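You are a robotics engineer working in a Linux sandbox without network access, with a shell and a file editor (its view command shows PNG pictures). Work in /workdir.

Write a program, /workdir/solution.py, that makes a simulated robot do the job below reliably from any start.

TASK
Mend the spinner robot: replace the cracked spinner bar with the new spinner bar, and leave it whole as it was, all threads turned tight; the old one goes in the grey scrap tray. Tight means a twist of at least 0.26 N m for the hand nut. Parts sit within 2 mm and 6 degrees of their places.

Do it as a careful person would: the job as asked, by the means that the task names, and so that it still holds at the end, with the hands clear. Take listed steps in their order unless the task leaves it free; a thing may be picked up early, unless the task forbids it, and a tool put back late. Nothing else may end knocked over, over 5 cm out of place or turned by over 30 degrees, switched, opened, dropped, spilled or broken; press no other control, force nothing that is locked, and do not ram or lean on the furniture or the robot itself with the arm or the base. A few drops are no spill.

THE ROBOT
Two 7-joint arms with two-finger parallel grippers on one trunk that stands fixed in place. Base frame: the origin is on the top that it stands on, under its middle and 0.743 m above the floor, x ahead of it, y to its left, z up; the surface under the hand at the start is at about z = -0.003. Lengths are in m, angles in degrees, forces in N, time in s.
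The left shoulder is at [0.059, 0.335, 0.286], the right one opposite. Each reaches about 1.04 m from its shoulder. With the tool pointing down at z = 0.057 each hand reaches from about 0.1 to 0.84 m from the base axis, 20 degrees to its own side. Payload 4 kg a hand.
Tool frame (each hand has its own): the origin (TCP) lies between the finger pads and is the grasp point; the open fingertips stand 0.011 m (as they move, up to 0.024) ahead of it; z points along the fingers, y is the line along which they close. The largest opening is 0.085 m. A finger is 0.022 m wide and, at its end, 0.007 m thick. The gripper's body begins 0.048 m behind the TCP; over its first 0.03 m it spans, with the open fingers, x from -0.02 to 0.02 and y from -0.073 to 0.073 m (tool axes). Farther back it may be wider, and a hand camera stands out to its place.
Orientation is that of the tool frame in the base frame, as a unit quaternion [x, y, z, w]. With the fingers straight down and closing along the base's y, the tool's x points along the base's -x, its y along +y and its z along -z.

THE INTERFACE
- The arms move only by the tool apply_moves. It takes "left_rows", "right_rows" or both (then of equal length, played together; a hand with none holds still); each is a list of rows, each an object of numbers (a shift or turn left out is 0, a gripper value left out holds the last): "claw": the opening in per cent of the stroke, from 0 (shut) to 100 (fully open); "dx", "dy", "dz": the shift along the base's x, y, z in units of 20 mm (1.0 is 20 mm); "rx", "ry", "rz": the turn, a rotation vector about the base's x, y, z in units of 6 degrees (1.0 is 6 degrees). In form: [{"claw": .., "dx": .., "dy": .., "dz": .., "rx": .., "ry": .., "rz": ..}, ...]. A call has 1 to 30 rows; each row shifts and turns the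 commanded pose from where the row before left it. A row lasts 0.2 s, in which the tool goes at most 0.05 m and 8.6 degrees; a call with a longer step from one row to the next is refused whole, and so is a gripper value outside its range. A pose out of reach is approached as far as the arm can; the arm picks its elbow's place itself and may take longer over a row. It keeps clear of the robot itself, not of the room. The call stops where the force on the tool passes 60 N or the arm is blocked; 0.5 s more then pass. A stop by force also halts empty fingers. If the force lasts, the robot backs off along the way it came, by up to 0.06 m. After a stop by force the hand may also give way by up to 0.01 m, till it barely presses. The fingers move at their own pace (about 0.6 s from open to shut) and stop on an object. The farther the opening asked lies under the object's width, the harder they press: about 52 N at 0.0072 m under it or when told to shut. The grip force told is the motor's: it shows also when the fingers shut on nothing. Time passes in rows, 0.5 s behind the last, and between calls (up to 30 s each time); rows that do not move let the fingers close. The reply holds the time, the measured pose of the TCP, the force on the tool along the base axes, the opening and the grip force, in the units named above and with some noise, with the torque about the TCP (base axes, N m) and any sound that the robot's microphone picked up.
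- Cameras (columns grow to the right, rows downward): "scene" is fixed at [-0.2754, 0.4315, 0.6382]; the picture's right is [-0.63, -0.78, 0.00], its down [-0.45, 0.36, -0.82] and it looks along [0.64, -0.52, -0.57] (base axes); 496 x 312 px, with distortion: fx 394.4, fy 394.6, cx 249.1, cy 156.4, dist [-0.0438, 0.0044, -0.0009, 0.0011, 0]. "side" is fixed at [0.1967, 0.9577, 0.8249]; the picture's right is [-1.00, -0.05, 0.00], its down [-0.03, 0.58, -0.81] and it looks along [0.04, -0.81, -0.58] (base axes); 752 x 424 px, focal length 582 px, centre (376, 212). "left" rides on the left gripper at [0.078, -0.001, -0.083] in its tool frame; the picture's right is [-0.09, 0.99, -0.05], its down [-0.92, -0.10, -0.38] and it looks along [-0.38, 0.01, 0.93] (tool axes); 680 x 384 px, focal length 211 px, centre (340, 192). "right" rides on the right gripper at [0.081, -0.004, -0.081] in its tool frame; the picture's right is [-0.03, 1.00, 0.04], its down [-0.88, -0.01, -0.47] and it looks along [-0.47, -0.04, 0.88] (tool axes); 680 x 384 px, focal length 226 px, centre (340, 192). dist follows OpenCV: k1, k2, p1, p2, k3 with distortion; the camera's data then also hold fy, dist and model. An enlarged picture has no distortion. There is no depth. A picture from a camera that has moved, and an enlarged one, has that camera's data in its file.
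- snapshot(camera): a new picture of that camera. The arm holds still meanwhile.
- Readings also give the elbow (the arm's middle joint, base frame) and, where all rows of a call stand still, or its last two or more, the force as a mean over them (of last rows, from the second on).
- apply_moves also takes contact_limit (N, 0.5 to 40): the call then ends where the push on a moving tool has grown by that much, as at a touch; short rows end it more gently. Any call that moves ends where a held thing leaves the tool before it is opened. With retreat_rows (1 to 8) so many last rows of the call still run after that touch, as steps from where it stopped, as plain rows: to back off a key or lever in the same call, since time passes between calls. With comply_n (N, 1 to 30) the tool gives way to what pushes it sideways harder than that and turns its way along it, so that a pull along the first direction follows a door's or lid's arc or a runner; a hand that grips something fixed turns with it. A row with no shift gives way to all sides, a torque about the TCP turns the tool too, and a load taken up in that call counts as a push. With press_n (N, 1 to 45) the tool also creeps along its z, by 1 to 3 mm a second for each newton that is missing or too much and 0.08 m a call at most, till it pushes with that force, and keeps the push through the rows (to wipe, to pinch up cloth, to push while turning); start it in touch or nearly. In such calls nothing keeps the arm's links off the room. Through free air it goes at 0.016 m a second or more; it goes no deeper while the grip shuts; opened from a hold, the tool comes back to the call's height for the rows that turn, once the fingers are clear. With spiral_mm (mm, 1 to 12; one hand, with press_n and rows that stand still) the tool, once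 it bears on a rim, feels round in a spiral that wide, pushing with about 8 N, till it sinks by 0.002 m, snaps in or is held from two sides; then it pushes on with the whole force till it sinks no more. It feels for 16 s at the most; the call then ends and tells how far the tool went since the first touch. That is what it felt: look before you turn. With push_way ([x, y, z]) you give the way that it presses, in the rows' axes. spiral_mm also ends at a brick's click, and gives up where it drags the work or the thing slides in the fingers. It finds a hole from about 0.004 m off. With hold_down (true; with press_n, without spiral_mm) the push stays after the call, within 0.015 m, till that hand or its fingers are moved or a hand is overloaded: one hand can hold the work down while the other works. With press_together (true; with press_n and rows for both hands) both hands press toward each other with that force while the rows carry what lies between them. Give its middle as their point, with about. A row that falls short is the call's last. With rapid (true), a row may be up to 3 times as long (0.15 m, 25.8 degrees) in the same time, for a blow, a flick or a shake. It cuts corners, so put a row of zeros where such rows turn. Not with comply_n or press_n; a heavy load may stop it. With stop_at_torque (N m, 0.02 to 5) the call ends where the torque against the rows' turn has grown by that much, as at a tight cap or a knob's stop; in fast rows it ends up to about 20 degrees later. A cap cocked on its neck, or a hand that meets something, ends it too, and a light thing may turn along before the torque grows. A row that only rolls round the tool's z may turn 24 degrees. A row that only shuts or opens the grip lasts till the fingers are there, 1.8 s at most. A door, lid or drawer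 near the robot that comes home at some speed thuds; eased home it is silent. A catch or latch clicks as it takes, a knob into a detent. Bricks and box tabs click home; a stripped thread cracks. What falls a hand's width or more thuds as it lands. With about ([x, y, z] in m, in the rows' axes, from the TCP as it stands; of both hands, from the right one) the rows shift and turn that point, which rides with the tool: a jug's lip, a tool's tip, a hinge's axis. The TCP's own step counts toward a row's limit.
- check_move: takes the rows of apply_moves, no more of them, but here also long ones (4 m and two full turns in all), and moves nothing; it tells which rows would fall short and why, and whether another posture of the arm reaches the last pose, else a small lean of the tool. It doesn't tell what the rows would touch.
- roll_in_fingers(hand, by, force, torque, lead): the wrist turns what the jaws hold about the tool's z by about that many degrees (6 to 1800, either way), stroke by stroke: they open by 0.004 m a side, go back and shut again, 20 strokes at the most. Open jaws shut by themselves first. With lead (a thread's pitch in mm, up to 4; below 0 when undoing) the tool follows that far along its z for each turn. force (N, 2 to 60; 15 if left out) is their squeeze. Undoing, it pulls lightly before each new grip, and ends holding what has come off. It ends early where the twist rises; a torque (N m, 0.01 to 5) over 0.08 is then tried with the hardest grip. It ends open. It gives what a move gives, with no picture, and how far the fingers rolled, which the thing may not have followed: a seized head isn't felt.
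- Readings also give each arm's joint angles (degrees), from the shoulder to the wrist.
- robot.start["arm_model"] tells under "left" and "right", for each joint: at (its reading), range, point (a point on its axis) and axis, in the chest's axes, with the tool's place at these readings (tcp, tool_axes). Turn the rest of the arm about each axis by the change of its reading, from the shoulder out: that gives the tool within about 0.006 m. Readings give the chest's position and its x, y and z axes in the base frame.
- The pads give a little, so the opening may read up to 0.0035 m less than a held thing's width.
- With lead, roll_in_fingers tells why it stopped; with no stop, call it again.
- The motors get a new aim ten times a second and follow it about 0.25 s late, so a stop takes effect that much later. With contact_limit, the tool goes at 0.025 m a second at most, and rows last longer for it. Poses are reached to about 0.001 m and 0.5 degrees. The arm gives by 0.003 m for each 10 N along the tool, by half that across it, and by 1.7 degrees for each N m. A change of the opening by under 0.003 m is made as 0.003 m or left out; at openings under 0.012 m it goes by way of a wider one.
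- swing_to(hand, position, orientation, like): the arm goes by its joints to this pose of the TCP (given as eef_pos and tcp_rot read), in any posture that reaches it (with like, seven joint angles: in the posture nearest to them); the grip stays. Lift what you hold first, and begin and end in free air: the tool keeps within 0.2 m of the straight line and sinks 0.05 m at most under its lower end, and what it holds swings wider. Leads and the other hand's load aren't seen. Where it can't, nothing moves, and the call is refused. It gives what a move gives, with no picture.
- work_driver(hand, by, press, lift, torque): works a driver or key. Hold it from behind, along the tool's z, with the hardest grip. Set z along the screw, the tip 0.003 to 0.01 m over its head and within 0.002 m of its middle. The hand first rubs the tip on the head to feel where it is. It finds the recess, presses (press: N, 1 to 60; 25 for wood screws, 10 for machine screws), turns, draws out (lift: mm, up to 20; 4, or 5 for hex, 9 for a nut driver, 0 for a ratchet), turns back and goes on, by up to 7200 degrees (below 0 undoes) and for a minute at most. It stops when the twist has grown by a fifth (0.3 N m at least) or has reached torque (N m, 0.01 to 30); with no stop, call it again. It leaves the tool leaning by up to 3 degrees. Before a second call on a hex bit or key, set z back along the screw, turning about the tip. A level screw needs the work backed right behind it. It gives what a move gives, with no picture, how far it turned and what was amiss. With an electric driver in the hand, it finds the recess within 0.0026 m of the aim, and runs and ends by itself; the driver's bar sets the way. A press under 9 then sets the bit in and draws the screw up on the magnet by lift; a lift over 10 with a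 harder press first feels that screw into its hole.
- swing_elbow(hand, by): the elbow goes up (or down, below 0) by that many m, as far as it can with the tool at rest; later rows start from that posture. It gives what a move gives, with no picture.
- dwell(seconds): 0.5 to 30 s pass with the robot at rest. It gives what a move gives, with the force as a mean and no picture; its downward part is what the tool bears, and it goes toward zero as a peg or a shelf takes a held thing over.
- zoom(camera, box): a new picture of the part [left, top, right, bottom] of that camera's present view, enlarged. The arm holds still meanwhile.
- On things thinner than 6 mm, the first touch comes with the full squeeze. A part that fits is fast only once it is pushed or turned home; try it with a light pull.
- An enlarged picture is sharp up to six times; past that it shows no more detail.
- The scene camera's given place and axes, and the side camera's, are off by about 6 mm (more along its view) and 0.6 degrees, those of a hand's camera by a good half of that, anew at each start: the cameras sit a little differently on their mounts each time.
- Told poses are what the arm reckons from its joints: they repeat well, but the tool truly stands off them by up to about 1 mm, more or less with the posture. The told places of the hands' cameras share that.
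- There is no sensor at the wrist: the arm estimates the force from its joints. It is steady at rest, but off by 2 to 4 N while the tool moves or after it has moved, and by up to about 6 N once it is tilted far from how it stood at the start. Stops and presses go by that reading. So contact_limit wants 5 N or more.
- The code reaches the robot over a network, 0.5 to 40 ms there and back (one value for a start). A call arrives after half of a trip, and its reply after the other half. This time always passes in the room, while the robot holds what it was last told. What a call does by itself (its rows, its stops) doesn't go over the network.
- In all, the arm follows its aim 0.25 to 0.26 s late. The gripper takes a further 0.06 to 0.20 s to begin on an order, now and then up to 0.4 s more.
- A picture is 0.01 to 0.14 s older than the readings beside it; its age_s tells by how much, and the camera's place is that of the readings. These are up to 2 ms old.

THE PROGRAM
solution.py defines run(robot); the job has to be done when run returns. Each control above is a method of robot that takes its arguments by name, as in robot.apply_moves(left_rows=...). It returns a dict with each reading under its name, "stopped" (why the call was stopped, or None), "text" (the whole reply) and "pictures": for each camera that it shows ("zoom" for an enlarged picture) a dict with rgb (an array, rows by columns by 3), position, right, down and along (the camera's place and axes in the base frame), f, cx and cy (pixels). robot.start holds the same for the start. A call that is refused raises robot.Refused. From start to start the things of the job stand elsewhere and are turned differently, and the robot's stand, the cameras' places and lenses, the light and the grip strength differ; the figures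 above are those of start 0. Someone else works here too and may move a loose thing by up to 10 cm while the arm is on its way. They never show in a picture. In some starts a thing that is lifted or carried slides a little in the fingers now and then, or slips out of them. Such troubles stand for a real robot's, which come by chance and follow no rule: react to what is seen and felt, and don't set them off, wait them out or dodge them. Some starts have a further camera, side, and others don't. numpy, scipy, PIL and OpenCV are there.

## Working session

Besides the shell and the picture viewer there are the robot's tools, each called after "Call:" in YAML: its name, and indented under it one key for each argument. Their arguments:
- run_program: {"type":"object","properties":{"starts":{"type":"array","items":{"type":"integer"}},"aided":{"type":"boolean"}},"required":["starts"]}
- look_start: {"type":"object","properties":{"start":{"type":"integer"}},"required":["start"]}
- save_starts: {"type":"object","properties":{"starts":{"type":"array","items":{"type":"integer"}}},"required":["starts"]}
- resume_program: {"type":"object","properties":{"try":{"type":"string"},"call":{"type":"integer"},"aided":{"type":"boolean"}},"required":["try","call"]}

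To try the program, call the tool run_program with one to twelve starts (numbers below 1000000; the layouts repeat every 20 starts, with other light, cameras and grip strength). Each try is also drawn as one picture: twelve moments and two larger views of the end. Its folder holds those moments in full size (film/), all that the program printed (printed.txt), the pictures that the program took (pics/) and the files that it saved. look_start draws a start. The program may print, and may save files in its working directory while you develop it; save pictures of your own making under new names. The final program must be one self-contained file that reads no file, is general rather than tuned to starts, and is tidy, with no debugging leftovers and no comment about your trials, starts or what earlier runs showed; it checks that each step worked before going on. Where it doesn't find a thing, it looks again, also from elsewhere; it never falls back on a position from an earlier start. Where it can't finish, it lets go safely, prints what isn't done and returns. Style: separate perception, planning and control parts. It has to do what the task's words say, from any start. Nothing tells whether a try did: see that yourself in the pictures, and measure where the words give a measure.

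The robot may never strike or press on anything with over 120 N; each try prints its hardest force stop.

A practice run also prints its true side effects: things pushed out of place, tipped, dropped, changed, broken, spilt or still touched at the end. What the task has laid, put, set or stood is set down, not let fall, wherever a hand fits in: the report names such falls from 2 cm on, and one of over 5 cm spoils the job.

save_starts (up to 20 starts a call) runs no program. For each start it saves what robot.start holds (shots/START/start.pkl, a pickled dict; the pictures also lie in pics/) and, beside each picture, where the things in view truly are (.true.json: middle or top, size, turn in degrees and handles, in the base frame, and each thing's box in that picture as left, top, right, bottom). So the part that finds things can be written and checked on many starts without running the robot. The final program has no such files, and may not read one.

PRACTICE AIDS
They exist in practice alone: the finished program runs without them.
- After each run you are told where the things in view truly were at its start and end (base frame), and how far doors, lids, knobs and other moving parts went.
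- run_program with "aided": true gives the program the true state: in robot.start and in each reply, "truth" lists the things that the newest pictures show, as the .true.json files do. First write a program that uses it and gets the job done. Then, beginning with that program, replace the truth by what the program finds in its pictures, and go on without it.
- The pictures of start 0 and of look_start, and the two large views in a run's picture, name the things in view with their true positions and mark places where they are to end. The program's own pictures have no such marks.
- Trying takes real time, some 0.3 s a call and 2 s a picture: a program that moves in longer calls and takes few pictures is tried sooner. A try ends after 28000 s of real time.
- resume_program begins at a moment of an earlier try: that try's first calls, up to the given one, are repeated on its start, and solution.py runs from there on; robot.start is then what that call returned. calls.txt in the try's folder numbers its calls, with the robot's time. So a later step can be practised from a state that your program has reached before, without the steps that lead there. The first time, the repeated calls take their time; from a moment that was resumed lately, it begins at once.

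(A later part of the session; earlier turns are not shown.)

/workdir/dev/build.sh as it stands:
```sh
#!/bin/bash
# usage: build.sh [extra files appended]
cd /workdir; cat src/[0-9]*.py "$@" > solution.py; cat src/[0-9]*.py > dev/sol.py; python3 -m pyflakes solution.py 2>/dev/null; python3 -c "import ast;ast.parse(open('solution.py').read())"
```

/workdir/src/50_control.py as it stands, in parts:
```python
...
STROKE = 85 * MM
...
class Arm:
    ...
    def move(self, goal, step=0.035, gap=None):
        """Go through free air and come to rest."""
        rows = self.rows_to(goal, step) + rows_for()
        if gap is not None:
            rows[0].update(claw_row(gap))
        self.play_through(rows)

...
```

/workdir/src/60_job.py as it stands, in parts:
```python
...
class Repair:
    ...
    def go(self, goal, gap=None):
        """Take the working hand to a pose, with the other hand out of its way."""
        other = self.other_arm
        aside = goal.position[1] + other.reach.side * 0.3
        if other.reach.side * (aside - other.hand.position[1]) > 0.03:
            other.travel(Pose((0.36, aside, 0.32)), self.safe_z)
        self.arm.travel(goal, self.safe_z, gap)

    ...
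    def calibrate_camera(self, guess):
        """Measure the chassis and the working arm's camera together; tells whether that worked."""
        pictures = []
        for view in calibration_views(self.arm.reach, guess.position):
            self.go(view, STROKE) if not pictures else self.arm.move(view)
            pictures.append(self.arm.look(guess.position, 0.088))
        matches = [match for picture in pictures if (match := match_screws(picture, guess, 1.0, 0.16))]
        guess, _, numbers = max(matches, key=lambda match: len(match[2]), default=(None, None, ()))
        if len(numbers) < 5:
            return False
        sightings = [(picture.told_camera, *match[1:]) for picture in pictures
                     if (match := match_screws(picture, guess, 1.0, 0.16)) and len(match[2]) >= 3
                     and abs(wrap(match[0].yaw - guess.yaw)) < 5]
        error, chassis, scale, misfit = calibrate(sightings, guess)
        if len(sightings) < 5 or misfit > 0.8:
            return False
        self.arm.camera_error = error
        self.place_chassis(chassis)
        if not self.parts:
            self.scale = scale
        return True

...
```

```bash
cd /workdir && sed -n 900,1400p solution.py
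```

```text
            self.scale = scale
        return True

    def place_chassis(self, pose):
        for part in self.on_shaft:
            part.pose = pose @ self.chassis.inverse @ part.pose
        self.chassis = pose

    def sight_chassis(self, radius=0.088):
        """Renew the chassis' pose from where the hand is; tells whether it was seen.

        The farther it seems to have moved, the more of its screws have to bear that out.
        """
        match = match_screws(self.arm.look(self.chassis.position, radius), self.chassis, self.scale, 0.02)
        if match is None:
            return False
        pose, _, numbers = match
        moved = self.chassis.inverse @ pose
        doubt = length(moved.position) / (8 * MM) + abs(moved.yaw) / 15
        if len(numbers) < min(4, 2 + int(doubt)):
            return False
        self.place_chassis(pose)
        return True

    def search_chassis(self):
        for turn in (0, 70, -70):
            heading = self.arm.reach.easy_heading(self.chassis.position) + turn
            self.go(viewpoint(self.chassis.position, heading, 0.2, (0.06, 0)))
            if self.sight_chassis(0.16):
                return
        raise Failure("the spinner robot is lost from sight")

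    def go_over_chassis(self, goal):
        """Go to a hand pose over the chassis and look at it, following it if it has moved."""
        goal = self.chassis.inverse @ goal
        for _ in range(4):
            expected = self.chassis
            self.go(self.chassis @ goal)
            if not self.sight_chassis():
                self.search_chassis()
            elif length(self.chassis.position - expected.position) < 5 * MM:
                return
        raise Failure("the spinner robot does not stay in sight")

    def locate_tray(self, viewed_from):
        for picture in self.overviews(viewed_from):
            if tray := find_tray(picture, self.board):
                self.tray = tray
                return picture
        raise Failure("the scrap tray is not to be found")

    def measure(self, part, grasp, freedom, reach):
        """Renew a part's pose from two views on the way down to a grasp; tells whether it is there."""
        self.go(grasp.shifted(-0.06 * along(grasp.yaw)).at_height(self.safe_z), STROKE)
        pictures = [self.arm.look(part.pose @ (UP * part.height), part.radius + reach)]
        guesses = search(pictures[0], part, part.pose, reach, 30)
        if not guesses:
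            return False
        guess, support = fit(pictures, part, guesses[0], freedom)
        if support < LEAST_SUPPORT:
            return False
        self.arm.move(grasp.shifted(guess.position - part.pose.position).at_height(self.safe_z))
        self.arm.move(self.arm.hand.at_height(min(grasp.z + 0.06, self.safe_z - 0.02)))
        pictures.append(self.arm.look(guess @ (UP * part.height), part.radius + 0.012))
        pose, support = fit(pictures, part, guess, freedom)
        if support >= LEAST_SUPPORT:
            part.pose = pose
        return support >= LEAST_SUPPORT

    def whereabouts(self, part):
        """Where a loose part may be: where it was left, then what looks like it round about."""
        centre = Pose(part.pose.position).at_height(self.board[2])
        if part.pose.z < self.chassis.z:
            yield part.pose
        for picture in self.overviews(centre.position, 0.18):
            yield from search(picture, part, centre, 0.18, 90, 2)

    def locate(self, part):
        """Find a loose part and leave the arm that suits it just over it."""
        for guess in self.whereabouts(part):
            part.pose = guess
            if self.measure(part, self.choose_arm(part), LYING, 0.02):
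                return
        raise Failure(f"the {part.name} is not to be found")

    def has_slipped(self):
        return self.arm.gap < self.held.width - 6 * MM

    def check_held(self):
        if self.has_slipped():
            raise Failure(f"the {self.held.name} slipped from the fingers")

    def measure_held(self):
        self.check_held()
        part, hand = self.held, self.arm.hand
        picture = self.arm.look(hand @ self.in_hand @ (UP * part.height / 2), 1.15 * part.radius + 0.01)
        pose, support = fit_in_fingers(picture, part, hand @ self.in_hand)
        if support < LEAST_SUPPORT:
            raise Failure(f"the {part.name} is not to be made out between the fingers")
        self.in_hand = hand.inverse @ pose

    def measure_on_shaft(self, part, over_seat=0.0):
        """Renew a part's pose on the shaft; tells whether it is there."""
        self.go_over_chassis(Pose.level(self.chassis.position, self.arm.hand.yaw).at_height(self.safe_z))
        part.pose = self.seat_of(part).shifted(UP * over_seat)
        return self.measure(part, self.nearest_grasp(part), ON_SHAFT, 0.006)

    def check_seated(self, part):
        if not self.measure_on_shaft(part):
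            raise Failure(f"the {part.name} is not to be seen on the shaft")
        off = self.seat_of(part).inverse @ part.pose
        if length(off.position) > SEAT_DOUBT or off.tilt > 5:
            raise Failure(f"the {part.name} is not in its seat")

    # ---- Handling parts ---------------------------------------------------------------

    def choose_arm(self, part):
        """Take the arm that suits a loose part, and give its grasp."""
        obstacles = self.obstacles(but=part)
        self.arm, grasp = min(
            product((self.left, self.right), grasps(part, GRASP_LEANS)),
            key=lambda pair: awkwardness(pair[0].reach, pair[1], part.width + FINGER_PLAY, obstacles)
            + 1.5 * (pair[0] is self.right))
        if self.arm.camera_error is NO_CAMERA_ERROR and not self.calibrate_camera(self.chassis):
            raise Failure(f"the {self.arm.name} camera does not make out the spinner robot")
        return grasp

    def nearest_grasp(self, part, leans=(0,)):
        return min(grasps(part, leans), key=lambda grasp: length(rotation_vector(grasp.axes @ self.arm.hand.axes.T)))

    def reach_round(self, part, grasp):
        """Lower the open fingers round a part from above it."""
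        over = part.pose.z + GRIP_HEIGHT + part.height + 6 * MM - grasp.z
        self.arm.move(grasp @ Pose(UP * over), 0.02, part.width + FINGER_PLAY)
        if self.arm.feel_to(grasp @ Pose(UP * 4 * MM), 4 * MM):
            raise Failure(f"the fingers meet something over the {part.name}")
        self.arm.move(grasp)

    def grip(self, part, firmly=True):
        self.arm.play([claw_row(part.width - SOFT_BITE)] + [claw_row(0)] * firmly)
        if abs(self.arm.gap - part.width) > 2.5 * MM:
            raise Failure(f"the fingers did not close on the {part.name}")
        self.held = part
        self.in_hand = min(equivalents(part, self.arm.hand.inverse @ part.pose), key=lambda pose: abs(pose.yaw))

    def release(self, play=FINGER_PLAY):
        part, self.held = self.held, None
        self.arm.play(self.arm.press_rows(0) + [claw_row(part.width + play)])
        part.pose = self.arm.hand @ self.in_hand
        self.arm.move(self.arm.hand @ Pose(UP * 0.04), 0.015)

    def grip_on_shaft(self, part):
        self.go_over_chassis(self.easiest(part, grasps(part)).at_height(self.chassis.z + 0.11))
        self.reach_round(part, self.nearest_grasp(part))
        self.grip(part)

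    def draw_off_shaft(self):
        """Lift the held part clear of the shaft, and make sure that the chassis stays behind."""
        start = self.arm.hand
        for z in (start.z + 0.01, self.chassis.z + SHAFT_TOP * self.scale + GRIP_HEIGHT + 0.02):
            self.arm.move(start.at_height(z), 5 * MM)
            if not self.sight_chassis():
                self.arm.feel_to(start)
                raise Failure(f"the chassis comes along with the {self.held.name}")
        self.measure_held()
        self.on_shaft.discard(self.held)

    def fetch(self, part):
        """Get a part into the hand, from the shaft or from wherever it lies."""
        if part in self.on_shaft:
            self.grip_on_shaft(part)
            self.draw_off_shaft()
        elif part is not self.held:
            self.locate(part)
            self.reach_round(part, self.nearest_grasp(part, GRASP_LEANS))
            self.grip(part)
            self.arm.move(self.arm.hand.shifted(UP * 0.02), 0.01)

    def hand_for(self, pose):
        """The easiest hand pose that brings the held part to a pose."""
        return self.easiest(self.held, [each @ self.in_hand.inverse for each in equivalents(self.held, pose)])

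    def set_down(self, hand, play=FINGER_PLAY):
        self.go(hand.shifted(UP * 0.03))
        touched = self.arm.feel_to(hand.shifted(-UP * 0.012))
        self.check_held()
        if not touched or self.arm.hand.z > hand.z + 0.012:
            raise Failure(f"the {self.held.name} does not come to rest where it should")
        self.release(play)

    def park(self):
        """Stand the held part on a bare spot of the board."""
        while len(self.free_points):
            spot = parking_spot(self.arm.reach, self.free_points, self.board, self.obstacles(but=self.held))
            hand = self.hand_for(Pose(spot))
            self.go(hand.at_height(self.safe_z))
            if is_bare(self.arm.look(spot, 0.05), spot):
                return self.set_down(hand)
            self.free_points = self.free_points[length(self.free_points - spot) > 0.04]
        raise Failure("there is no room on the board")

    def put_on_shaft(self):
        """Thread the held part over the shaft and lower it till it rests."""
        part, tip = self.held, SHAFT_TOP * self.scale
        for offset in (0, 0, 1.7 * MM, -1.7 * MM):
            seat = self.chassis.inverse @ self.hand_for(self.seat_of(part)) @ Pose((offset, 0, 0)) @ self.in_hand
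            self.go_over_chassis(self.chassis @ seat.at_height(tip + 0.02) @ self.in_hand.inverse)
            self.measure_held()
            for height in (tip + 0.01, tip + 0.003):
                self.arm.move(self.chassis @ seat.at_height(height) @ self.in_hand.inverse, 5 * MM)
            self.arm.feel_to(self.chassis @ seat.shifted(-UP * 0.008) @ self.in_hand.inverse)
            self.check_held()
            if (self.arm.hand @ self.in_hand).z < self.seat_of(part).z + 2 * part.proud + SEAT_DOUBT:
                self.on_shaft.add(part)
                return self.release()
        raise Failure(f"the {part.name} does not go over the shaft")

    # ---- The cap ----------------------------------------------------------------------

    def pull_cap(self):
        """Pull the cap off while the other hand holds the chassis down by its bar."""
        holder, cap = self.other_arm, self.cap
        rest = holder.hand
        spot = self.chassis @ (0.034 * np.sign(self.chassis.axes[1, 0]) * holder.reach.side, 0, self.collar.seat)
        hold = holder_pose(holder.reach, spot)
        grasp = min(grasps(cap), key=lambda hand: along(hand.yaw) @ along(hold.yaw)
                    + 9 * (abs(self.arm.reach.twist(hand)) > 100))
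        self.go(grasp.shifted((0, -0.15 * holder.reach.side, 0)).at_height(self.safe_z + 0.03), STROKE)
        ready = hold.shifted(0.04 * along(hold.yaw) + 0.13 * UP)
        hold = self.chassis.inverse @ hold
        holder.swing(ready)
        try:
            self.sight_chassis()
            holder.move(self.chassis @ hold.shifted(UP * 0.015), gap=0)
            if not holder.feel_to(self.chassis @ hold.shifted(-UP * 0.01)):
                raise Failure("the holding hand misses the bar")
            holder.press(FIRM_PRESS)
            self.arm.move(self.nearest_grasp(cap).at_height(self.chassis.z + 0.11))
            if not self.sight_chassis():
                raise Failure("the spinner robot is lost from sight")
            self.reach_round(cap, self.nearest_grasp(cap))
            self.grip(cap)
            self.arm.move(self.arm.hand.shifted(UP * 0.028), 4 * MM)
        finally:
            holder.press(0)
            holder.move(holder.hand.shifted(0.012 * UP + 0.005 * along(holder.hand.yaw)))
            holder.move(holder.hand.shifted(0.08 * along(holder.hand.yaw) + 0.03 * UP))
            holder.move(holder.hand.shifted(0.12 * UP), gap=STROKE)
            holder.swing(rest)
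        self.draw_off_shaft()

    def push_cap_home(self):
        """Press on the cap with the shut fingertips till it has snapped in, or harder than any cap needs."""
        arm, cap = self.arm, self.cap
        cap.pose = self.seat_of(cap)
        self.go_over_chassis(self.easiest(cap, grasps(cap)).at_height(self.chassis.z + 0.11))
        touch = self.nearest_grasp(cap).at_height(cap.pose.z + cap.height - FINGERTIP_EDGE[2])
        arm.set_gap(0)
        arm.move(touch.shifted(UP * 0.007))
        if not arm.feel_to(touch.shifted(-UP * 0.007), 1.5 * MM):
            raise Failure("the cap is not on the shaft")
        for force in np.arange(12, 70, 7):
            arm.press(force)
            if "snap" in arm.sounds or arm.reading("contact_force")[2] > 49:
                break
        arm.press(0)
        arm.move(touch.shifted(UP * 0.02))

    # ---- The nut ----------------------------------------------------------------------

    def sight_nut(self, sense):
        """Look at the nut, and reach round the flats where a stroke begins; gives its pose on the chassis."""
        def first_grasp():
            return min(grasps(self.nut), key=lambda hand: abs(reach.twist(hand) + 90 * sense - 5 * reach.side))

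        reach, nut = self.arm.reach, self.nut
        self.go_over_chassis(first_grasp().at_height(self.chassis.z + 0.1))
        guess = Pose.level(self.chassis.position, nut.pose.yaw).at_height(nut.pose.z)
        picture = self.arm.look(guess @ (UP * nut.height), 0.03)
        for found in search(picture, nut, guess, 0.008, 30):
            ray = found @ (UP * nut.height) - picture.camera.pose.position
            to_shaft = ray * ((guess.position - found.position)[:2] @ ray[:2]) / (ray[:2] @ ray[:2])
            pose, support = fit([picture], nut, found.shifted(to_shaft), ON_THREAD)
            if support >= LEAST_SUPPORT:
                nut.pose = pose
                self.reach_round(nut, first_grasp().shifted(-UP * STROKE_DEPTH))
                return self.chassis.inverse @ pose
        raise Failure("the nut is not to be seen on the shaft")

    def turn_nut(self, angle, force):
        """Turn the nut by an angle (above 0 undoes it), bearing down on it."""
        self.grip(self.nut, firmly=force == FIRM_PRESS)
        self.arm.play_through(self.arm.press_rows(force) + turn_rows(angle, THREAD_PITCH))

    def turn_back(self, angle):
        """Let go of the nut after a stroke, and get ready for the next."""
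        arm, nut, self.held = self.arm, self.nut, None
        nut.pose = nut.pose @ Pose.level(UP * THREAD_PITCH * angle / 360, angle)
        arm.play_through(arm.press_rows(0) + [claw_row(STROKE)] + turn_rows(-angle) + rows_for())
        seen = self.sight_chassis()
        off = arm.hand.inverse @ self.nearest_grasp(nut).shifted(-UP * STROKE_DEPTH)
        if not seen or length(off.position[:2]) > 4 * MM or abs(off.yaw) > 8:
            self.sight_nut(np.sign(angle))
        elif abs(off.z) > 1 * MM:
            arm.play(rows_for(UP * off.z))

    def undo_nut(self):
        first = self.sight_nut(+1)
        self.turn_nut(20, FIRM_PRESS)
        self.release()
        if abs(wrap(self.sight_nut(+1).yaw - first.yaw, 60)) < 8:
            if first.z > self.nut.seat + self.nut.proud / 2:
                return      # it only lies on the end of the thread
            raise Failure("the nut does not come loose")
        for strokes in (4, 4, 4, 3, 2, 2, 2, 2, 2, 2):
            before = self.nut.pose.z
            for _ in range(strokes):
                self.turn_nut(180, LIGHT_PRESS)
                self.turn_back(180)
            self.sight_nut(+1)
            if self.nut.pose.z - before < 0.45 * strokes * THREAD_PITCH / 2:
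                return
        raise Failure("the nut does not come off its thread")

    def run_nut_down(self):
        """Turn the nut down to within about a turn of its seat."""
        for _ in range(8):
            strokes = min(4, int((self.sight_nut(-1).z - self.nut.seat - 1.1 * MM) / (THREAD_PITCH / 2)))
            if strokes <= 0:
                return
            for _ in range(strokes):
                self.turn_nut(-180, LIGHT_PRESS)
                self.turn_back(-180)
        raise Failure("the nut does not run down its thread")

    # ---- The steps; each can be taken up again after a failure --------------------------

    def survey(self):
        """find the spinner robot, the scrap tray and the new bar"""
        middle = self.chassis.position
        self.right.swing(Pose((0.38, middle[1] - 0.33, 0.34)))
        self.left.swing(Pose((0.37, middle[1], 0.34)))
        for picture in self.overviews(middle):
            spot = spot_chassis(picture, self.chassis.z)
            if spot is not None and self.calibrate_camera(Pose(spot)):
                break
        else:
            raise Failure("the spinner robot is not to be found")
        self.parts = self.cap, self.nut, self.collar, self.old_bar, self.new_bar = spinner_parts(self.scale)
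        self.on_shaft = set(self.parts) - {self.new_bar}
        for part in self.on_shaft:
            part.pose = self.seat_of(part)
        picture = self.locate_tray(self.board)
        self.free_points = bare_wood(picture, self.board)
        self.new_bar.pose = (*search(picture, self.new_bar, Pose(self.board), 0.4, 90), Pose(self.board))[0]

    def remove_cap(self):
        """pull off the cap"""
        if self.cap in self.on_shaft:
            self.pull_cap()
        self.fetch(self.cap)
        self.park()

    def remove_nut(self):
        """undo the hand nut"""
        if self.nut in self.on_shaft:
            self.undo_nut()
        self.fetch(self.nut)
        self.park()

    def remove_collar(self):
        """lift off the collar"""
        self.fetch(self.collar)
        self.park()

    def scrap_old_bar(self):
        """put the cracked bar in the scrap tray"""
        bar = self.old_bar
        self.fetch(bar)
        beside_tray = self.tray.pose.position + (0, 0.2, 0)
        self.locate_tray(beside_tray)
        self.measure_held()
        self.set_down(self.hand_for(self.tray.pose.shifted(UP * TRAY_FLOOR)), 10 * MM)
        for pose in search(self.locate_tray(beside_tray), bar, bar.pose, 0.12, 90):
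            bar.pose = pose
        if length((bar.pose.position - self.tray.pose.position)[:2]) > 0.03:
            raise Failure("the cracked bar is not in the tray")

    def fit_new_bar(self):
        """fit the new bar"""
        self.fetch(self.new_bar)
        self.put_on_shaft()
        self.check_seated(self.new_bar)

    def fit_collar(self):
        """put the collar back"""
        self.fetch(self.collar)
        self.put_on_shaft()
        self.check_seated(self.collar)

    def fit_nut(self):
        """put the hand nut back"""
        self.fetch(self.nut)
        self.put_on_shaft()

    def tighten_nut(self):
        """turn the hand nut tight"""
        arm, twists = self.arm, []
        self.run_nut_down()
        for _ in range(6):
            self.grip(self.nut)
            arm.press(FIRM_PRESS)
            twists.append(arm.reading("ft_torque")[2])
            for _ in range(18):
                arm.play_through(turn_rows(-10, THREAD_PITCH))
                twists.append(arm.reading("ft_torque")[2])
                if is_tight(twists):
                    return self.release()
            self.turn_back(-180)
        raise Failure("the nut does not tighten")

    def check_nut(self):
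        """see that the hand nut is down"""
        self.check_seated(self.nut)

    def fit_cap(self):
        """push the cap home"""
        self.left.sounds = self.right.sounds = ""
        if self.cap not in self.on_shaft:
            self.fetch(self.cap)
            self.put_on_shaft()
        self.push_cap_home()
        self.check_seated(self.cap)

    # ---- When something goes wrong ----------------------------------------------------

    def recover(self):
        """Let go of anything but a loose part, lift the hand clear, and see where a lost part went."""
        arm, part = self.arm, self.held
        arm.play(arm.press_rows(0) + rows_for(count=4))
        lost = part is not None and self.has_slipped()
        if lost:
            part.pose = arm.hand @ self.in_hand
        if lost or part in self.on_shaft:
            self.held = None
        if not self.held:
            arm.set_gap(arm.gap + FINGER_PLAY)
        arm.play(arm.rows_to(arm.hand.at_height(max(arm.hand.z, self.safe_z)), 0.01))
        if lost and length((part.pose.position - self.chassis.position)[:2]) < 0.02:
            self.on_shaft.discard(part)
            if self.measure_on_shaft(part, part.proud):
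                self.on_shaft.add(part)

    def attempt(self, step):
        for _ in range(ATTEMPTS):
            try:
                step()
                return True
            except Failure as trouble:
                print(f"Trying to {step.__doc__}: {trouble}.")
            with suppress(Failure):
                self.recover()
        return False

    def empty_hand(self):
        """set down what is still held"""
        if self.held:
            self.park()

    def retire(self):
        self.attempt(self.empty_hand)
        for arm in (self.left, self.right):
            with suppress(Failure):
                arm.move(arm.hand.at_height(max(arm.hand.z, 0.26)))


def run(robot):
    job = Repair(robot)
    steps = [job.survey, job.remove_cap, job.remove_nut, job.remove_collar, job.scrap_old_bar,
             job.fit_new_bar, job.fit_collar, job.fit_nut, job.tighten_nut, job.check_nut, job.fit_cap]
    while steps and job.attempt(steps[0]):
        steps.pop(0)
    job.retire()
    print("Not done: " + "; ".join(step.__doc__ for step in steps) + "." if steps else "The spinner robot is mended.")
```

```bash
cd /workdir && ls src && python3 - <<'E'
import re
for f in ('src/50_control.py','src/60_job.py'):
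    s=open(f).read(); print(f, repr(s[:30]), repr(s[-60:]))
s=open('src/50_control.py').read().rstrip('\n')+'\n'
open('src/50_control.py','w').write(s)
j=open('src/60_job.py').read().lstrip('\n')
j='\n\n'+j
j=j.replace("after a failure --------------------------\n","after a failure ------------------------\n")
old="""            self.go(view, STROKE) if not pictures else self.arm.move(view)
"""
new="""            if pictures:
                self.arm.move(view)
            else:
                self.go(view, STROKE)
"""
assert old in j
j=j.replace(old,new)
open('src/60_job.py','w').write(j)
E
dev/build.sh; grep -n -B4 -A3 '^# The job' solution.py; awk 'length>120' solution.py | wc -l; grep -n -E 'truth|open\(|pickle|imwrite' solution.py; wc -l solution.py; md5sum solution.py
```

```text
10_geometry.py
20_models.py
30_perception.py
35_perception2.py
40_planning.py
50_control.py
60_job.py
src/50_control.py '\n# ===========================' 'ss(self, force):\n        self.play(self.press_rows(force))\n\n'
src/60_job.py '\n\n# ==========================' ' steps) + "." if steps else "The spinner robot is mended.")\n'
809-        self.play(self.press_rows(force))
810-
811-
812-# ======================================================================================
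813:# The job
814-# ======================================================================================
815-
816-FIRM_PRESS, LIGHT_PRESS = 42.0, 10.0    # keep the light chassis from lifting or turning
0
1385 solution.py
cb49f8a20ca4b728f728df7895aa9f6f  solution.py
```

Call:
run_program:
  starts: [412,433,454,475,496,517,538,559,562,585,600,623]

```text
start 412: the program ran to its end; ended at 690 s after 496 calls; force stops 0; side effects: none; picture: runs/028_start412/film.png
truly, at the start (base frame, m): 
truly, at the end (base frame, m): spinner robot middle [0.373, 0.134, 0.052], turned -89.0 degrees; new spinner bar middle [0.378, 0.134, 0.061], turned 91.0 degrees; clamp collar middle [0.378, 0.135, 0.07], turned -85.0 degrees; hand nut middle [0.378, 0.134, 0.083], turned 115.0 degrees; shaft cap middle [0.378, 0.134, 0.101], turned 180.0 degrees; cracked spinner bar middle [0.374, -0.166, 0.014], turned -90.0 degrees; grey scrap tray top [0.372, -0.167, 0.007], turned 90.0 degrees; spinner work board middle [0.316, 0.032, -0.002], turned -90.0 degrees; spinner robot leaflet middle [0.589, 0.026, 0.127], turned -86.0 degrees; scrap tray middle [0.372, -0.167, 0.015], turned 90.0 degrees; grease tin middle [0.641, -0.41, 0.011], turned 64.0 degrees
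The spinner robot is mended.

start 433: the program ran to its end; ended at 757 s after 543 calls; force stops 0; side effects: none; picture: runs/028_start433/film.png
truly, at the start (base frame, m): spinner robot middle [0.355, 0.003, 0.051], turned -76.0 degrees; new spinner bar middle [0.204, 0.235, 0.008], turned 80.0 degrees; clamp collar middle [0.36, 0.004, 0.07], turned -76.0 degrees; hand nut middle [0.36, 0.004, 0.083], turned -76.0 degrees; shaft cap middle [0.36, 0.004, 0.101], turned -76.0 degrees; cracked spinner bar middle [0.36, 0.004, 0.06], turned -76.0 degrees; grey scrap tray top [0.378, -0.24, 0.004], turned 90.0 degrees; spinner robot leaflet middle [0.549, -0.111, 0.124], turned -92.0 degrees; scrap tray middle [0.378, -0.24, 0.014], turned 90.0 degrees; spinner work board middle [0.316, -0.045, -0.004], turned -92.0 degrees; grease tin middle [0.615, -0.501, 0.009], turned -103.0 degrees
truly, at the end (base frame, m): spinner robot middle [0.358, 0.001, 0.051], turned -80.0 degrees; new spinner bar middle [0.362, 0.001, 0.06], turned 100.0 degrees; clamp collar middle [0.363, 0.001, 0.07], turned -83.0 degrees; hand nut middle [0.362, 0.002, 0.083], turned -94.0 degrees; shaft cap middle [0.362, 0.002, 0.101], turned 11.0 degrees; cracked spinner bar middle [0.382, -0.238, 0.012], turned -90.0 degrees; grey scrap tray top [0.379, -0.243, 0.004], turned 90.0 degrees; spinner work board middle [0.318, -0.045, -0.004], turned -92.0 degrees; spinner robot leaflet middle [0.549, -0.111, 0.124], turned -92.0 degrees; scrap tray middle [0.379, -0.243, 0.014], turned 90.0 degrees
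The spinner robot is mended.

start 454: the program ran to its end; ended at 706 s after 503 calls; force stops 0; side effects: none; picture: runs/028_start454/film.png
truly, at the start (base frame, m): spinner robot middle [0.299, -0.013, 0.046], turned -82.0 degrees; new spinner bar middle [0.322, 0.226, 0.006], turned 29.0 degrees; clamp collar middle [0.303, -0.012, 0.064], turned -82.0 degrees; hand nut middle [0.303, -0.012, 0.077], turned -82.0 degrees; shaft cap middle [0.303, -0.012, 0.095], turned -82.0 degrees; cracked spinner bar middle [0.303, -0.012, 0.055], turned -82.0 degrees; grey scrap tray top [0.362, -0.205, 0.002], turned 108.0 degrees; spinner robot leaflet middle [0.596, 0.012, 0.123], turned -94.0 degrees; scrap tray middle [0.362, -0.205, 0.011], turned 108.0 degrees; insulating tape roll middle [0.69, 0.431, 0.02], turned -147.0 degrees; spinner work board middle [0.326, -0.004, -0.006], turned -91.0 degrees
truly, at the end (base frame, m): spinner robot middle [0.29, -0.015, 0.046], turned -102.0 degrees; new spinner bar middle [0.295, -0.016, 0.055], turned 78.0 degrees; clamp collar middle [0.295, -0.015, 0.064], turned -100.0 degrees; hand nut middle [0.295, -0.016, 0.077], turned -20.0 degrees; shaft cap middle [0.295, -0.016, 0.095], turned 48.0 degrees; cracked spinner bar middle [0.364, -0.203, 0.01], turned -73.0 degrees; grey scrap tray top [0.363, -0.206, 0.002], turned 108.0 degrees; spinner work board middle [0.327, -0.006, -0.006], turned -91.0 degrees; scrap tray middle [0.363, -0.206, 0.011], turned 108.0 degrees; spinner robot leaflet middle [0.596, 0.012, 0.123], turned -94.0 degrees; battery charger middle [0.539, -0.649, 0.009], turned -144.0 degrees
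The spinner robot is mended.

start 475: the program ran to its end; ended at 642 s after 460 calls; force stops 0; side effects: none; picture: runs/028_start475/film.png
truly, at the start (base frame, m): spinner robot middle [0.396, 0.091, 0.052], turned -91.0 degrees; new spinner bar middle [0.31, 0.356, 0.01], turned 12.0 degrees; clamp collar middle [0.4, 0.091, 0.07], turned -91.0 degrees; hand nut middle [0.4, 0.091, 0.083], turned -91.0 degrees; shaft cap middle [0.4, 0.091, 0.101], turned -91.0 degrees; cracked spinner bar middle [0.4, 0.091, 0.06], turned -91.0 degrees; grey scrap tray top [0.393, -0.144, 0.007], turned 86.0 degrees; spinner robot leaflet middle [0.614, 0.028, 0.127], turned -97.0 degrees; scrap tray middle [0.393, -0.144, 0.016], turned 86.0 degrees; spinner work board middle [0.344, 0.074, -0.002], turned -95.0 degrees
truly, at the end (base frame, m): spinner robot middle [0.395, 0.089, 0.052], turned -94.0 degrees; new spinner bar middle [0.4, 0.088, 0.06], turned -94.0 degrees; clamp collar middle [0.4, 0.088, 0.07], turned -93.0 degrees; hand nut middle [0.4, 0.088, 0.083], turned -171.0 degrees; shaft cap middle [0.4, 0.088, 0.101], turned -155.0 degrees; cracked spinner bar middle [0.394, -0.143, 0.014], turned -93.0 degrees; grey scrap tray top [0.395, -0.146, 0.007], turned 86.0 degrees; spinner work board middle [0.345, 0.073, -0.002], turned -95.0 degrees; spinner robot leaflet middle [0.614, 0.028, 0.127], turned -97.0 degrees; scrap tray middle [0.395, -0.146, 0.016], turned 86.0 degrees; grease tin middle [0.607, -0.404, 0.01], turned -111.0 degrees; battery charger middle [0.608, -0.571, 0.013], turned -99.0 degrees
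The spinner robot is mended.

start 496: the program ran to its end; ended at 714 s after 493 calls; force stops 0; side effects: none; picture: runs/028_start496/film.png
truly, at the start (base frame, m): spinner robot middle [0.329, 0.087, 0.053], turned -121.0 degrees; new spinner bar middle [0.25, 0.282, 0.01], turned -103.0 degrees; clamp collar middle [0.333, 0.085, 0.072], turned -121.0 degrees; hand nut middle [0.333, 0.085, 0.085], turned -121.0 degrees; shaft cap middle [0.333, 0.085, 0.104], turned -121.0 degrees; cracked spinner bar middle [0.333, 0.085, 0.062], turned -121.0 degrees; grey scrap tray top [0.362, -0.162, 0.006], turned 104.0 degrees; spinner robot leaflet middle [0.596, -0.083, 0.126], turned -97.0 degrees; scrap tray middle [0.362, -0.162, 0.015], turned 104.0 degrees; spinner work board middle [0.323, 0.029, -0.002], turned -94.0 degrees; insulating tape roll middle [0.65, 0.432, 0.003], turned -94.0 degrees
truly, at the end (base frame, m): spinner robot middle [0.329, 0.086, 0.053], turned -122.0 degrees; new spinner bar middle [0.333, 0.083, 0.062], turned -122.0 degrees; clamp collar middle [0.334, 0.083, 0.072], turned -119.0 degrees; hand nut middle [0.333, 0.083, 0.085], turned 30.0 degrees; shaft cap middle [0.333, 0.083, 0.104], turned 88.0 degrees; cracked spinner bar middle [0.364, -0.158, 0.014], turned -74.0 degrees; grey scrap tray top [0.362, -0.163, 0.006], turned 104.0 degrees; spinner work board middle [0.323, 0.028, -0.002], turned -94.0 degrees; scrap tray middle [0.362, -0.163, 0.015], turned 104.0 degrees; spinner robot leaflet middle [0.596, -0.083, 0.126], turned -97.0 degrees
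The spinner robot is mended.

start 517: the program ran to its end; ended at 675 s after 483 calls; force stops 0; side effects: none; picture: runs/028_start517/film.png
truly, at the start (base frame, m): spinner robot middle [0.362, -0.029, 0.056], turned -77.0 degrees; new spinner bar middle [0.306, 0.223, 0.013], turned -6.0 degrees; clamp collar middle [0.366, -0.028, 0.074], turned -77.0 degrees; hand nut middle [0.366, -0.028, 0.088], turned -77.0 degrees; shaft cap middle [0.366, -0.028, 0.106], turned -77.0 degrees; cracked spinner bar middle [0.366, -0.028, 0.064], turned -77.0 degrees; grey scrap tray top [0.442, -0.255, 0.01], turned 103.0 degrees; scrap tray middle [0.442, -0.255, 0.019], turned 103.0 degrees; spinner robot leaflet middle [0.622, -0.065, 0.129], turned -87.0 degrees; spinner work board middle [0.358, -0.057, 0.001], turned -87.0 degrees
truly, at the end (base frame, m): spinner robot middle [0.364, -0.031, 0.056], turned -80.0 degrees; new spinner bar middle [0.368, -0.03, 0.064], turned -80.0 degrees; clamp collar middle [0.369, -0.029, 0.074], turned -80.0 degrees; hand nut middle [0.369, -0.03, 0.088], turned 53.0 degrees; shaft cap middle [0.369, -0.03, 0.106], turned -21.0 degrees; cracked spinner bar middle [0.443, -0.253, 0.017], turned -77.0 degrees; grey scrap tray top [0.443, -0.256, 0.01], turned 103.0 degrees; spinner work board middle [0.359, -0.058, 0.001], turned -87.0 degrees; spinner robot leaflet middle [0.622, -0.065, 0.129], turned -87.0 degrees; scrap tray middle [0.443, -0.256, 0.019], turned 103.0 degrees
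The spinner robot is mended.

start 538: the program ran to its end; ended at 733 s after 521 calls; force stops 0; side effects: none; picture: runs/028_start538/film.png
truly, at the start (base frame, m): spinner robot middle [0.305, -0.029, 0.058], turned -70.0 degrees; new spinner bar middle [0.265, 0.198, 0.016], turned 92.0 degrees; clamp collar middle [0.31, -0.028, 0.077], turned -70.0 degrees; hand nut middle [0.31, -0.028, 0.09], turned -70.0 degrees; shaft cap middle [0.31, -0.028, 0.109], turned -70.0 degrees; cracked spinner bar middle [0.31, -0.028, 0.067], turned -70.0 degrees; grey scrap tray top [0.378, -0.272, 0.012], turned 97.0 degrees; spinner robot leaflet middle [0.599, -0.065, 0.132], turned -92.0 degrees; scrap tray middle [0.378, -0.272, 0.021], turned 97.0 degrees; insulating tape roll middle [0.643, 0.423, 0.009], turned -53.0 degrees; spinner work board middle [0.328, -0.053, 0.004], turned -87.0 degrees
truly, at the end (base frame, m): spinner robot middle [0.307, -0.033, 0.058], turned -72.0 degrees; new spinner bar middle [0.312, -0.031, 0.067], turned 108.0 degrees; clamp collar middle [0.312, -0.031, 0.077], turned -80.0 degrees; hand nut middle [0.312, -0.031, 0.09], turned -170.0 degrees; shaft cap middle [0.312, -0.031, 0.109], turned 17.0 degrees; cracked spinner bar middle [0.379, -0.272, 0.02], turned -83.0 degrees; grey scrap tray top [0.379, -0.274, 0.012], turned 97.0 degrees; spinner work board middle [0.329, -0.054, 0.004], turned -87.0 degrees; spinner robot leaflet middle [0.599, -0.065, 0.132], turned -92.0 degrees; scrap tray middle [0.379, -0.274, 0.021], turned 97.0 degrees; grease tin middle [0.65, -0.504, 0.017], turned 134.0 degrees
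The spinner robot is mended.

start 559: the program ran to its end; ended at 739 s after 526 calls; force stops 0; side effects: none; picture: runs/028_start559/film.png
truly, at the start (base frame, m): spinner robot middle [0.314, 0.073, 0.053], turned -124.0 degrees; new spinner bar middle [0.284, 0.255, 0.012], turned -4.0 degrees; clamp collar middle [0.318, 0.07, 0.072], turned -124.0 degrees; hand nut middle [0.318, 0.07, 0.085], turned -124.0 degrees; shaft cap middle [0.318, 0.07, 0.103], turned -124.0 degrees; cracked spinner bar middle [0.318, 0.07, 0.062], turned -124.0 degrees; grey scrap tray top [0.343, -0.162, 0.008], turned -86.0 degrees; spinner robot leaflet middle [0.563, -0.027, 0.129], turned -92.0 degrees; insulating tape roll middle [0.643, 0.465, 0.023], turned -110.0 degrees; scrap tray middle [0.343, -0.162, 0.017], turned -86.0 degrees; spinner work board middle [0.304, 0.02, 0.0], turned -93.0 degrees; masking tape roll middle [0.587, 0.593, 0.044], turned -131.0 degrees
truly, at the end (base frame, m): 
The spinner robot is mended.

start 562: the program ran to its end; ended at 765 s after 539 calls; force stops 0; side effects: none; picture: runs/028_start562/film.png
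truly, at the start (base frame, m): spinner robot middle [0.35, 0.022, 0.052], turned -94.0 degrees; new spinner bar middle [0.248, 0.187, 0.011], turned -89.0 degrees; clamp collar middle [0.355, 0.021, 0.07], turned -94.0 degrees; hand nut middle [0.355, 0.021, 0.082], turned -94.0 degrees; shaft cap middle [0.355, 0.021, 0.1], turned -94.0 degrees; cracked spinner bar middle [0.355, 0.021, 0.06], turned -94.0 degrees; grey scrap tray top [0.323, -0.166, 0.008], turned 84.0 degrees; spinner robot leaflet middle [0.572, -0.026, 0.127], turned -91.0 degrees; scrap tray middle [0.323, -0.166, 0.017], turned 84.0 degrees; spinner work board middle [0.3, 0.028, -0.001], turned -98.0 degrees; insulating tape roll middle [0.631, 0.477, 0.004], turned -102.0 degrees
truly, at the end (base frame, m): spinner robot middle [0.351, 0.024, 0.052], turned -94.0 degrees; new spinner bar middle [0.355, 0.023, 0.06], turned -94.0 degrees; clamp collar middle [0.355, 0.024, 0.07], turned -100.0 degrees; hand nut middle [0.356, 0.024, 0.082], turned -11.0 degrees; shaft cap middle [0.356, 0.024, 0.1], turned 0.0 degrees; cracked spinner bar middle [0.323, -0.164, 0.015], turned -96.0 degrees; grey scrap tray top [0.324, -0.167, 0.008], turned 84.0 degrees; spinner work board middle [0.301, 0.027, -0.001], turned -98.0 degrees; spinner robot leaflet middle [0.572, -0.026, 0.127], turned -91.0 degrees; scrap tray middle [0.324, -0.167, 0.017], turned 84.0 degrees; grease tin middle [0.606, -0.45, 0.011], turned -50.0 degrees
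Trying to put the cracked bar in the scrap tray: the left arm was stopped: stopped in row 13 (left hand): the held thing left the tool; the commanded pose is now the measured one.
The spinner robot is mended.

start 585: the program ran to its end; ended at 729 s after 510 calls; force stops 0; side effects: none; picture: runs/028_start585/film.png
truly, at the start (base frame, m): spinner robot middle [0.264, 0.0, 0.054], turned -78.0 degrees; new spinner bar middle [0.183, 0.199, 0.012], turned 58.0 degrees; clamp collar middle [0.269, 0.001, 0.072], turned -78.0 degrees; hand nut middle [0.269, 0.001, 0.085], turned -78.0 degrees; shaft cap middle [0.269, 0.001, 0.103], turned -78.0 degrees; cracked spinner bar middle [0.269, 0.001, 0.062], turned -78.0 degrees; grey scrap tray top [0.353, -0.214, 0.008], turned 101.0 degrees; spinner robot leaflet middle [0.578, 0.006, 0.128], turned -91.0 degrees; scrap tray middle [0.353, -0.214, 0.017], turned 101.0 degrees; spinner work board middle [0.303, -0.009, 0.0], turned -88.0 degrees
truly, at the end (base frame, m): spinner robot middle [0.256, -0.003, 0.054], turned -88.0 degrees; new spinner bar middle [0.261, -0.003, 0.062], turned 92.0 degrees; clamp collar middle [0.261, -0.003, 0.072], turned -89.0 degrees; hand nut middle [0.261, -0.003, 0.085], turned -89.0 degrees; shaft cap middle [0.261, -0.003, 0.103], turned 2.0 degrees; cracked spinner bar middle [0.356, -0.213, 0.016], turned -79.0 degrees; grey scrap tray top [0.355, -0.217, 0.008], turned 101.0 degrees; spinner work board middle [0.304, -0.011, 0.0], turned -87.0 degrees; scrap tray middle [0.355, -0.217, 0.017], turned 101.0 degrees; spinner robot leaflet middle [0.578, 0.006, 0.128], turned -91.0 degrees; grease tin middle [0.648, -0.453, 0.014],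 turned -30.0 degrees
The spinner robot is mended.

start 600: the program ran to its end; ended at 733 s after 499 calls; force stops 0; side effects: none; picture: runs/028_start600/film.png
truly, at the start (base frame, m): spinner robot middle [0.357, 0.003, 0.055], turned -48.0 degrees; new spinner bar middle [0.223, 0.175, 0.011], turned -124.0 degrees; clamp collar middle [0.361, 0.006, 0.073], turned -48.0 degrees; hand nut middle [0.361, 0.006, 0.086], turned -48.0 degrees; shaft cap middle [0.361, 0.006, 0.104], turned -48.0 degrees; cracked spinner bar middle [0.361, 0.006, 0.063], turned -48.0 degrees; grey scrap tray top [0.362, -0.211, 0.009], turned 73.0 degrees; scrap tray middle [0.362, -0.211, 0.018], turned 73.0 degrees; spinner robot leaflet middle [0.614, -0.001, 0.129], turned -88.0 degrees; spinner work board middle [0.345, -0.017, 0.001], turned -95.0 degrees
truly, at the end (base frame, m): spinner robot middle [0.361, 0.005, 0.055], turned -49.0 degrees; new spinner bar middle [0.364, 0.008, 0.063], turned -48.0 degrees; clamp collar middle [0.365, 0.009, 0.073], turned -50.0 degrees; hand nut middle [0.365, 0.008, 0.086], turned -89.0 degrees; shaft cap middle [0.365, 0.008, 0.104], turned 41.0 degrees; cracked spinner bar middle [0.367, -0.205, 0.017], turned -107.0 degrees; grey scrap tray top [0.363, -0.211, 0.009], turned 73.0 degrees; spinner work board middle [0.346, -0.017, 0.001], turned -95.0 degrees; spinner robot leaflet middle [0.614, -0.001, 0.129], turned -88.0 degrees; scrap tray middle [0.363, -0.211, 0.018], turned 73.0 degrees; grease tin middle [0.637, -0.481, 0.014], turned -69.0 degrees
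The spinner robot is mended.

start 623: the program ran to its end; ended at 762 s after 537 calls; force stops 0; side effects: none; picture: runs/028_start623/film.png
truly, at the start (base frame, m): spinner robot middle [0.308, -0.055, 0.058], turned -69.0 degrees; new spinner bar middle [0.291, 0.209, 0.016], turned -3.0 degrees; clamp collar middle [0.313, -0.053, 0.077], turned -69.0 degrees; hand nut middle [0.313, -0.053, 0.09], turned -69.0 degrees; shaft cap middle [0.313, -0.053, 0.109], turned -69.0 degrees; cracked spinner bar middle [0.313, -0.053, 0.067], turned -69.0 degrees; grey scrap tray top [0.368, -0.281, 0.012], turned -96.0 degrees; scrap tray middle [0.368, -0.281, 0.022], turned -96.0 degrees; spinner robot leaflet middle [0.585, -0.099, 0.132], turned -93.0 degrees; spinner work board middle [0.311, -0.062, 0.004], turned -92.0 degrees; grease tin middle [0.57, -0.551, 0.018], turned -131.0 degrees; insulating tape roll middle [0.645, 0.372, 0.009], turned -52.0 degrees
truly, at the end (base frame, m): spinner robot middle [0.302, -0.051, 0.058], turned -74.0 degrees; new spinner bar middle [0.307, -0.049, 0.067], turned -73.0 degrees; clamp collar middle [0.307, -0.049, 0.077], turned -75.0 degrees; hand nut middle [0.307, -0.049, 0.09], turned 38.0 degrees; shaft cap middle [0.307, -0.049, 0.109], turned 75.0 degrees; cracked spinner bar middle [0.369, -0.279, 0.02], turned -96.0 degrees; grey scrap tray top [0.368, -0.282, 0.012], turned -96.0 degrees; spinner work board middle [0.311, -0.064, 0.004], turned -92.0 degrees; spinner robot leaflet middle [0.585, -0.099, 0.132], turned -93.0 degrees; scrap tray middle [0.368, -0.282, 0.022], turned -96.0 degrees; masking tape roll middle [0.606, 0.483, 0.011], turned -120.0 degrees
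The spinner robot is mended.
```

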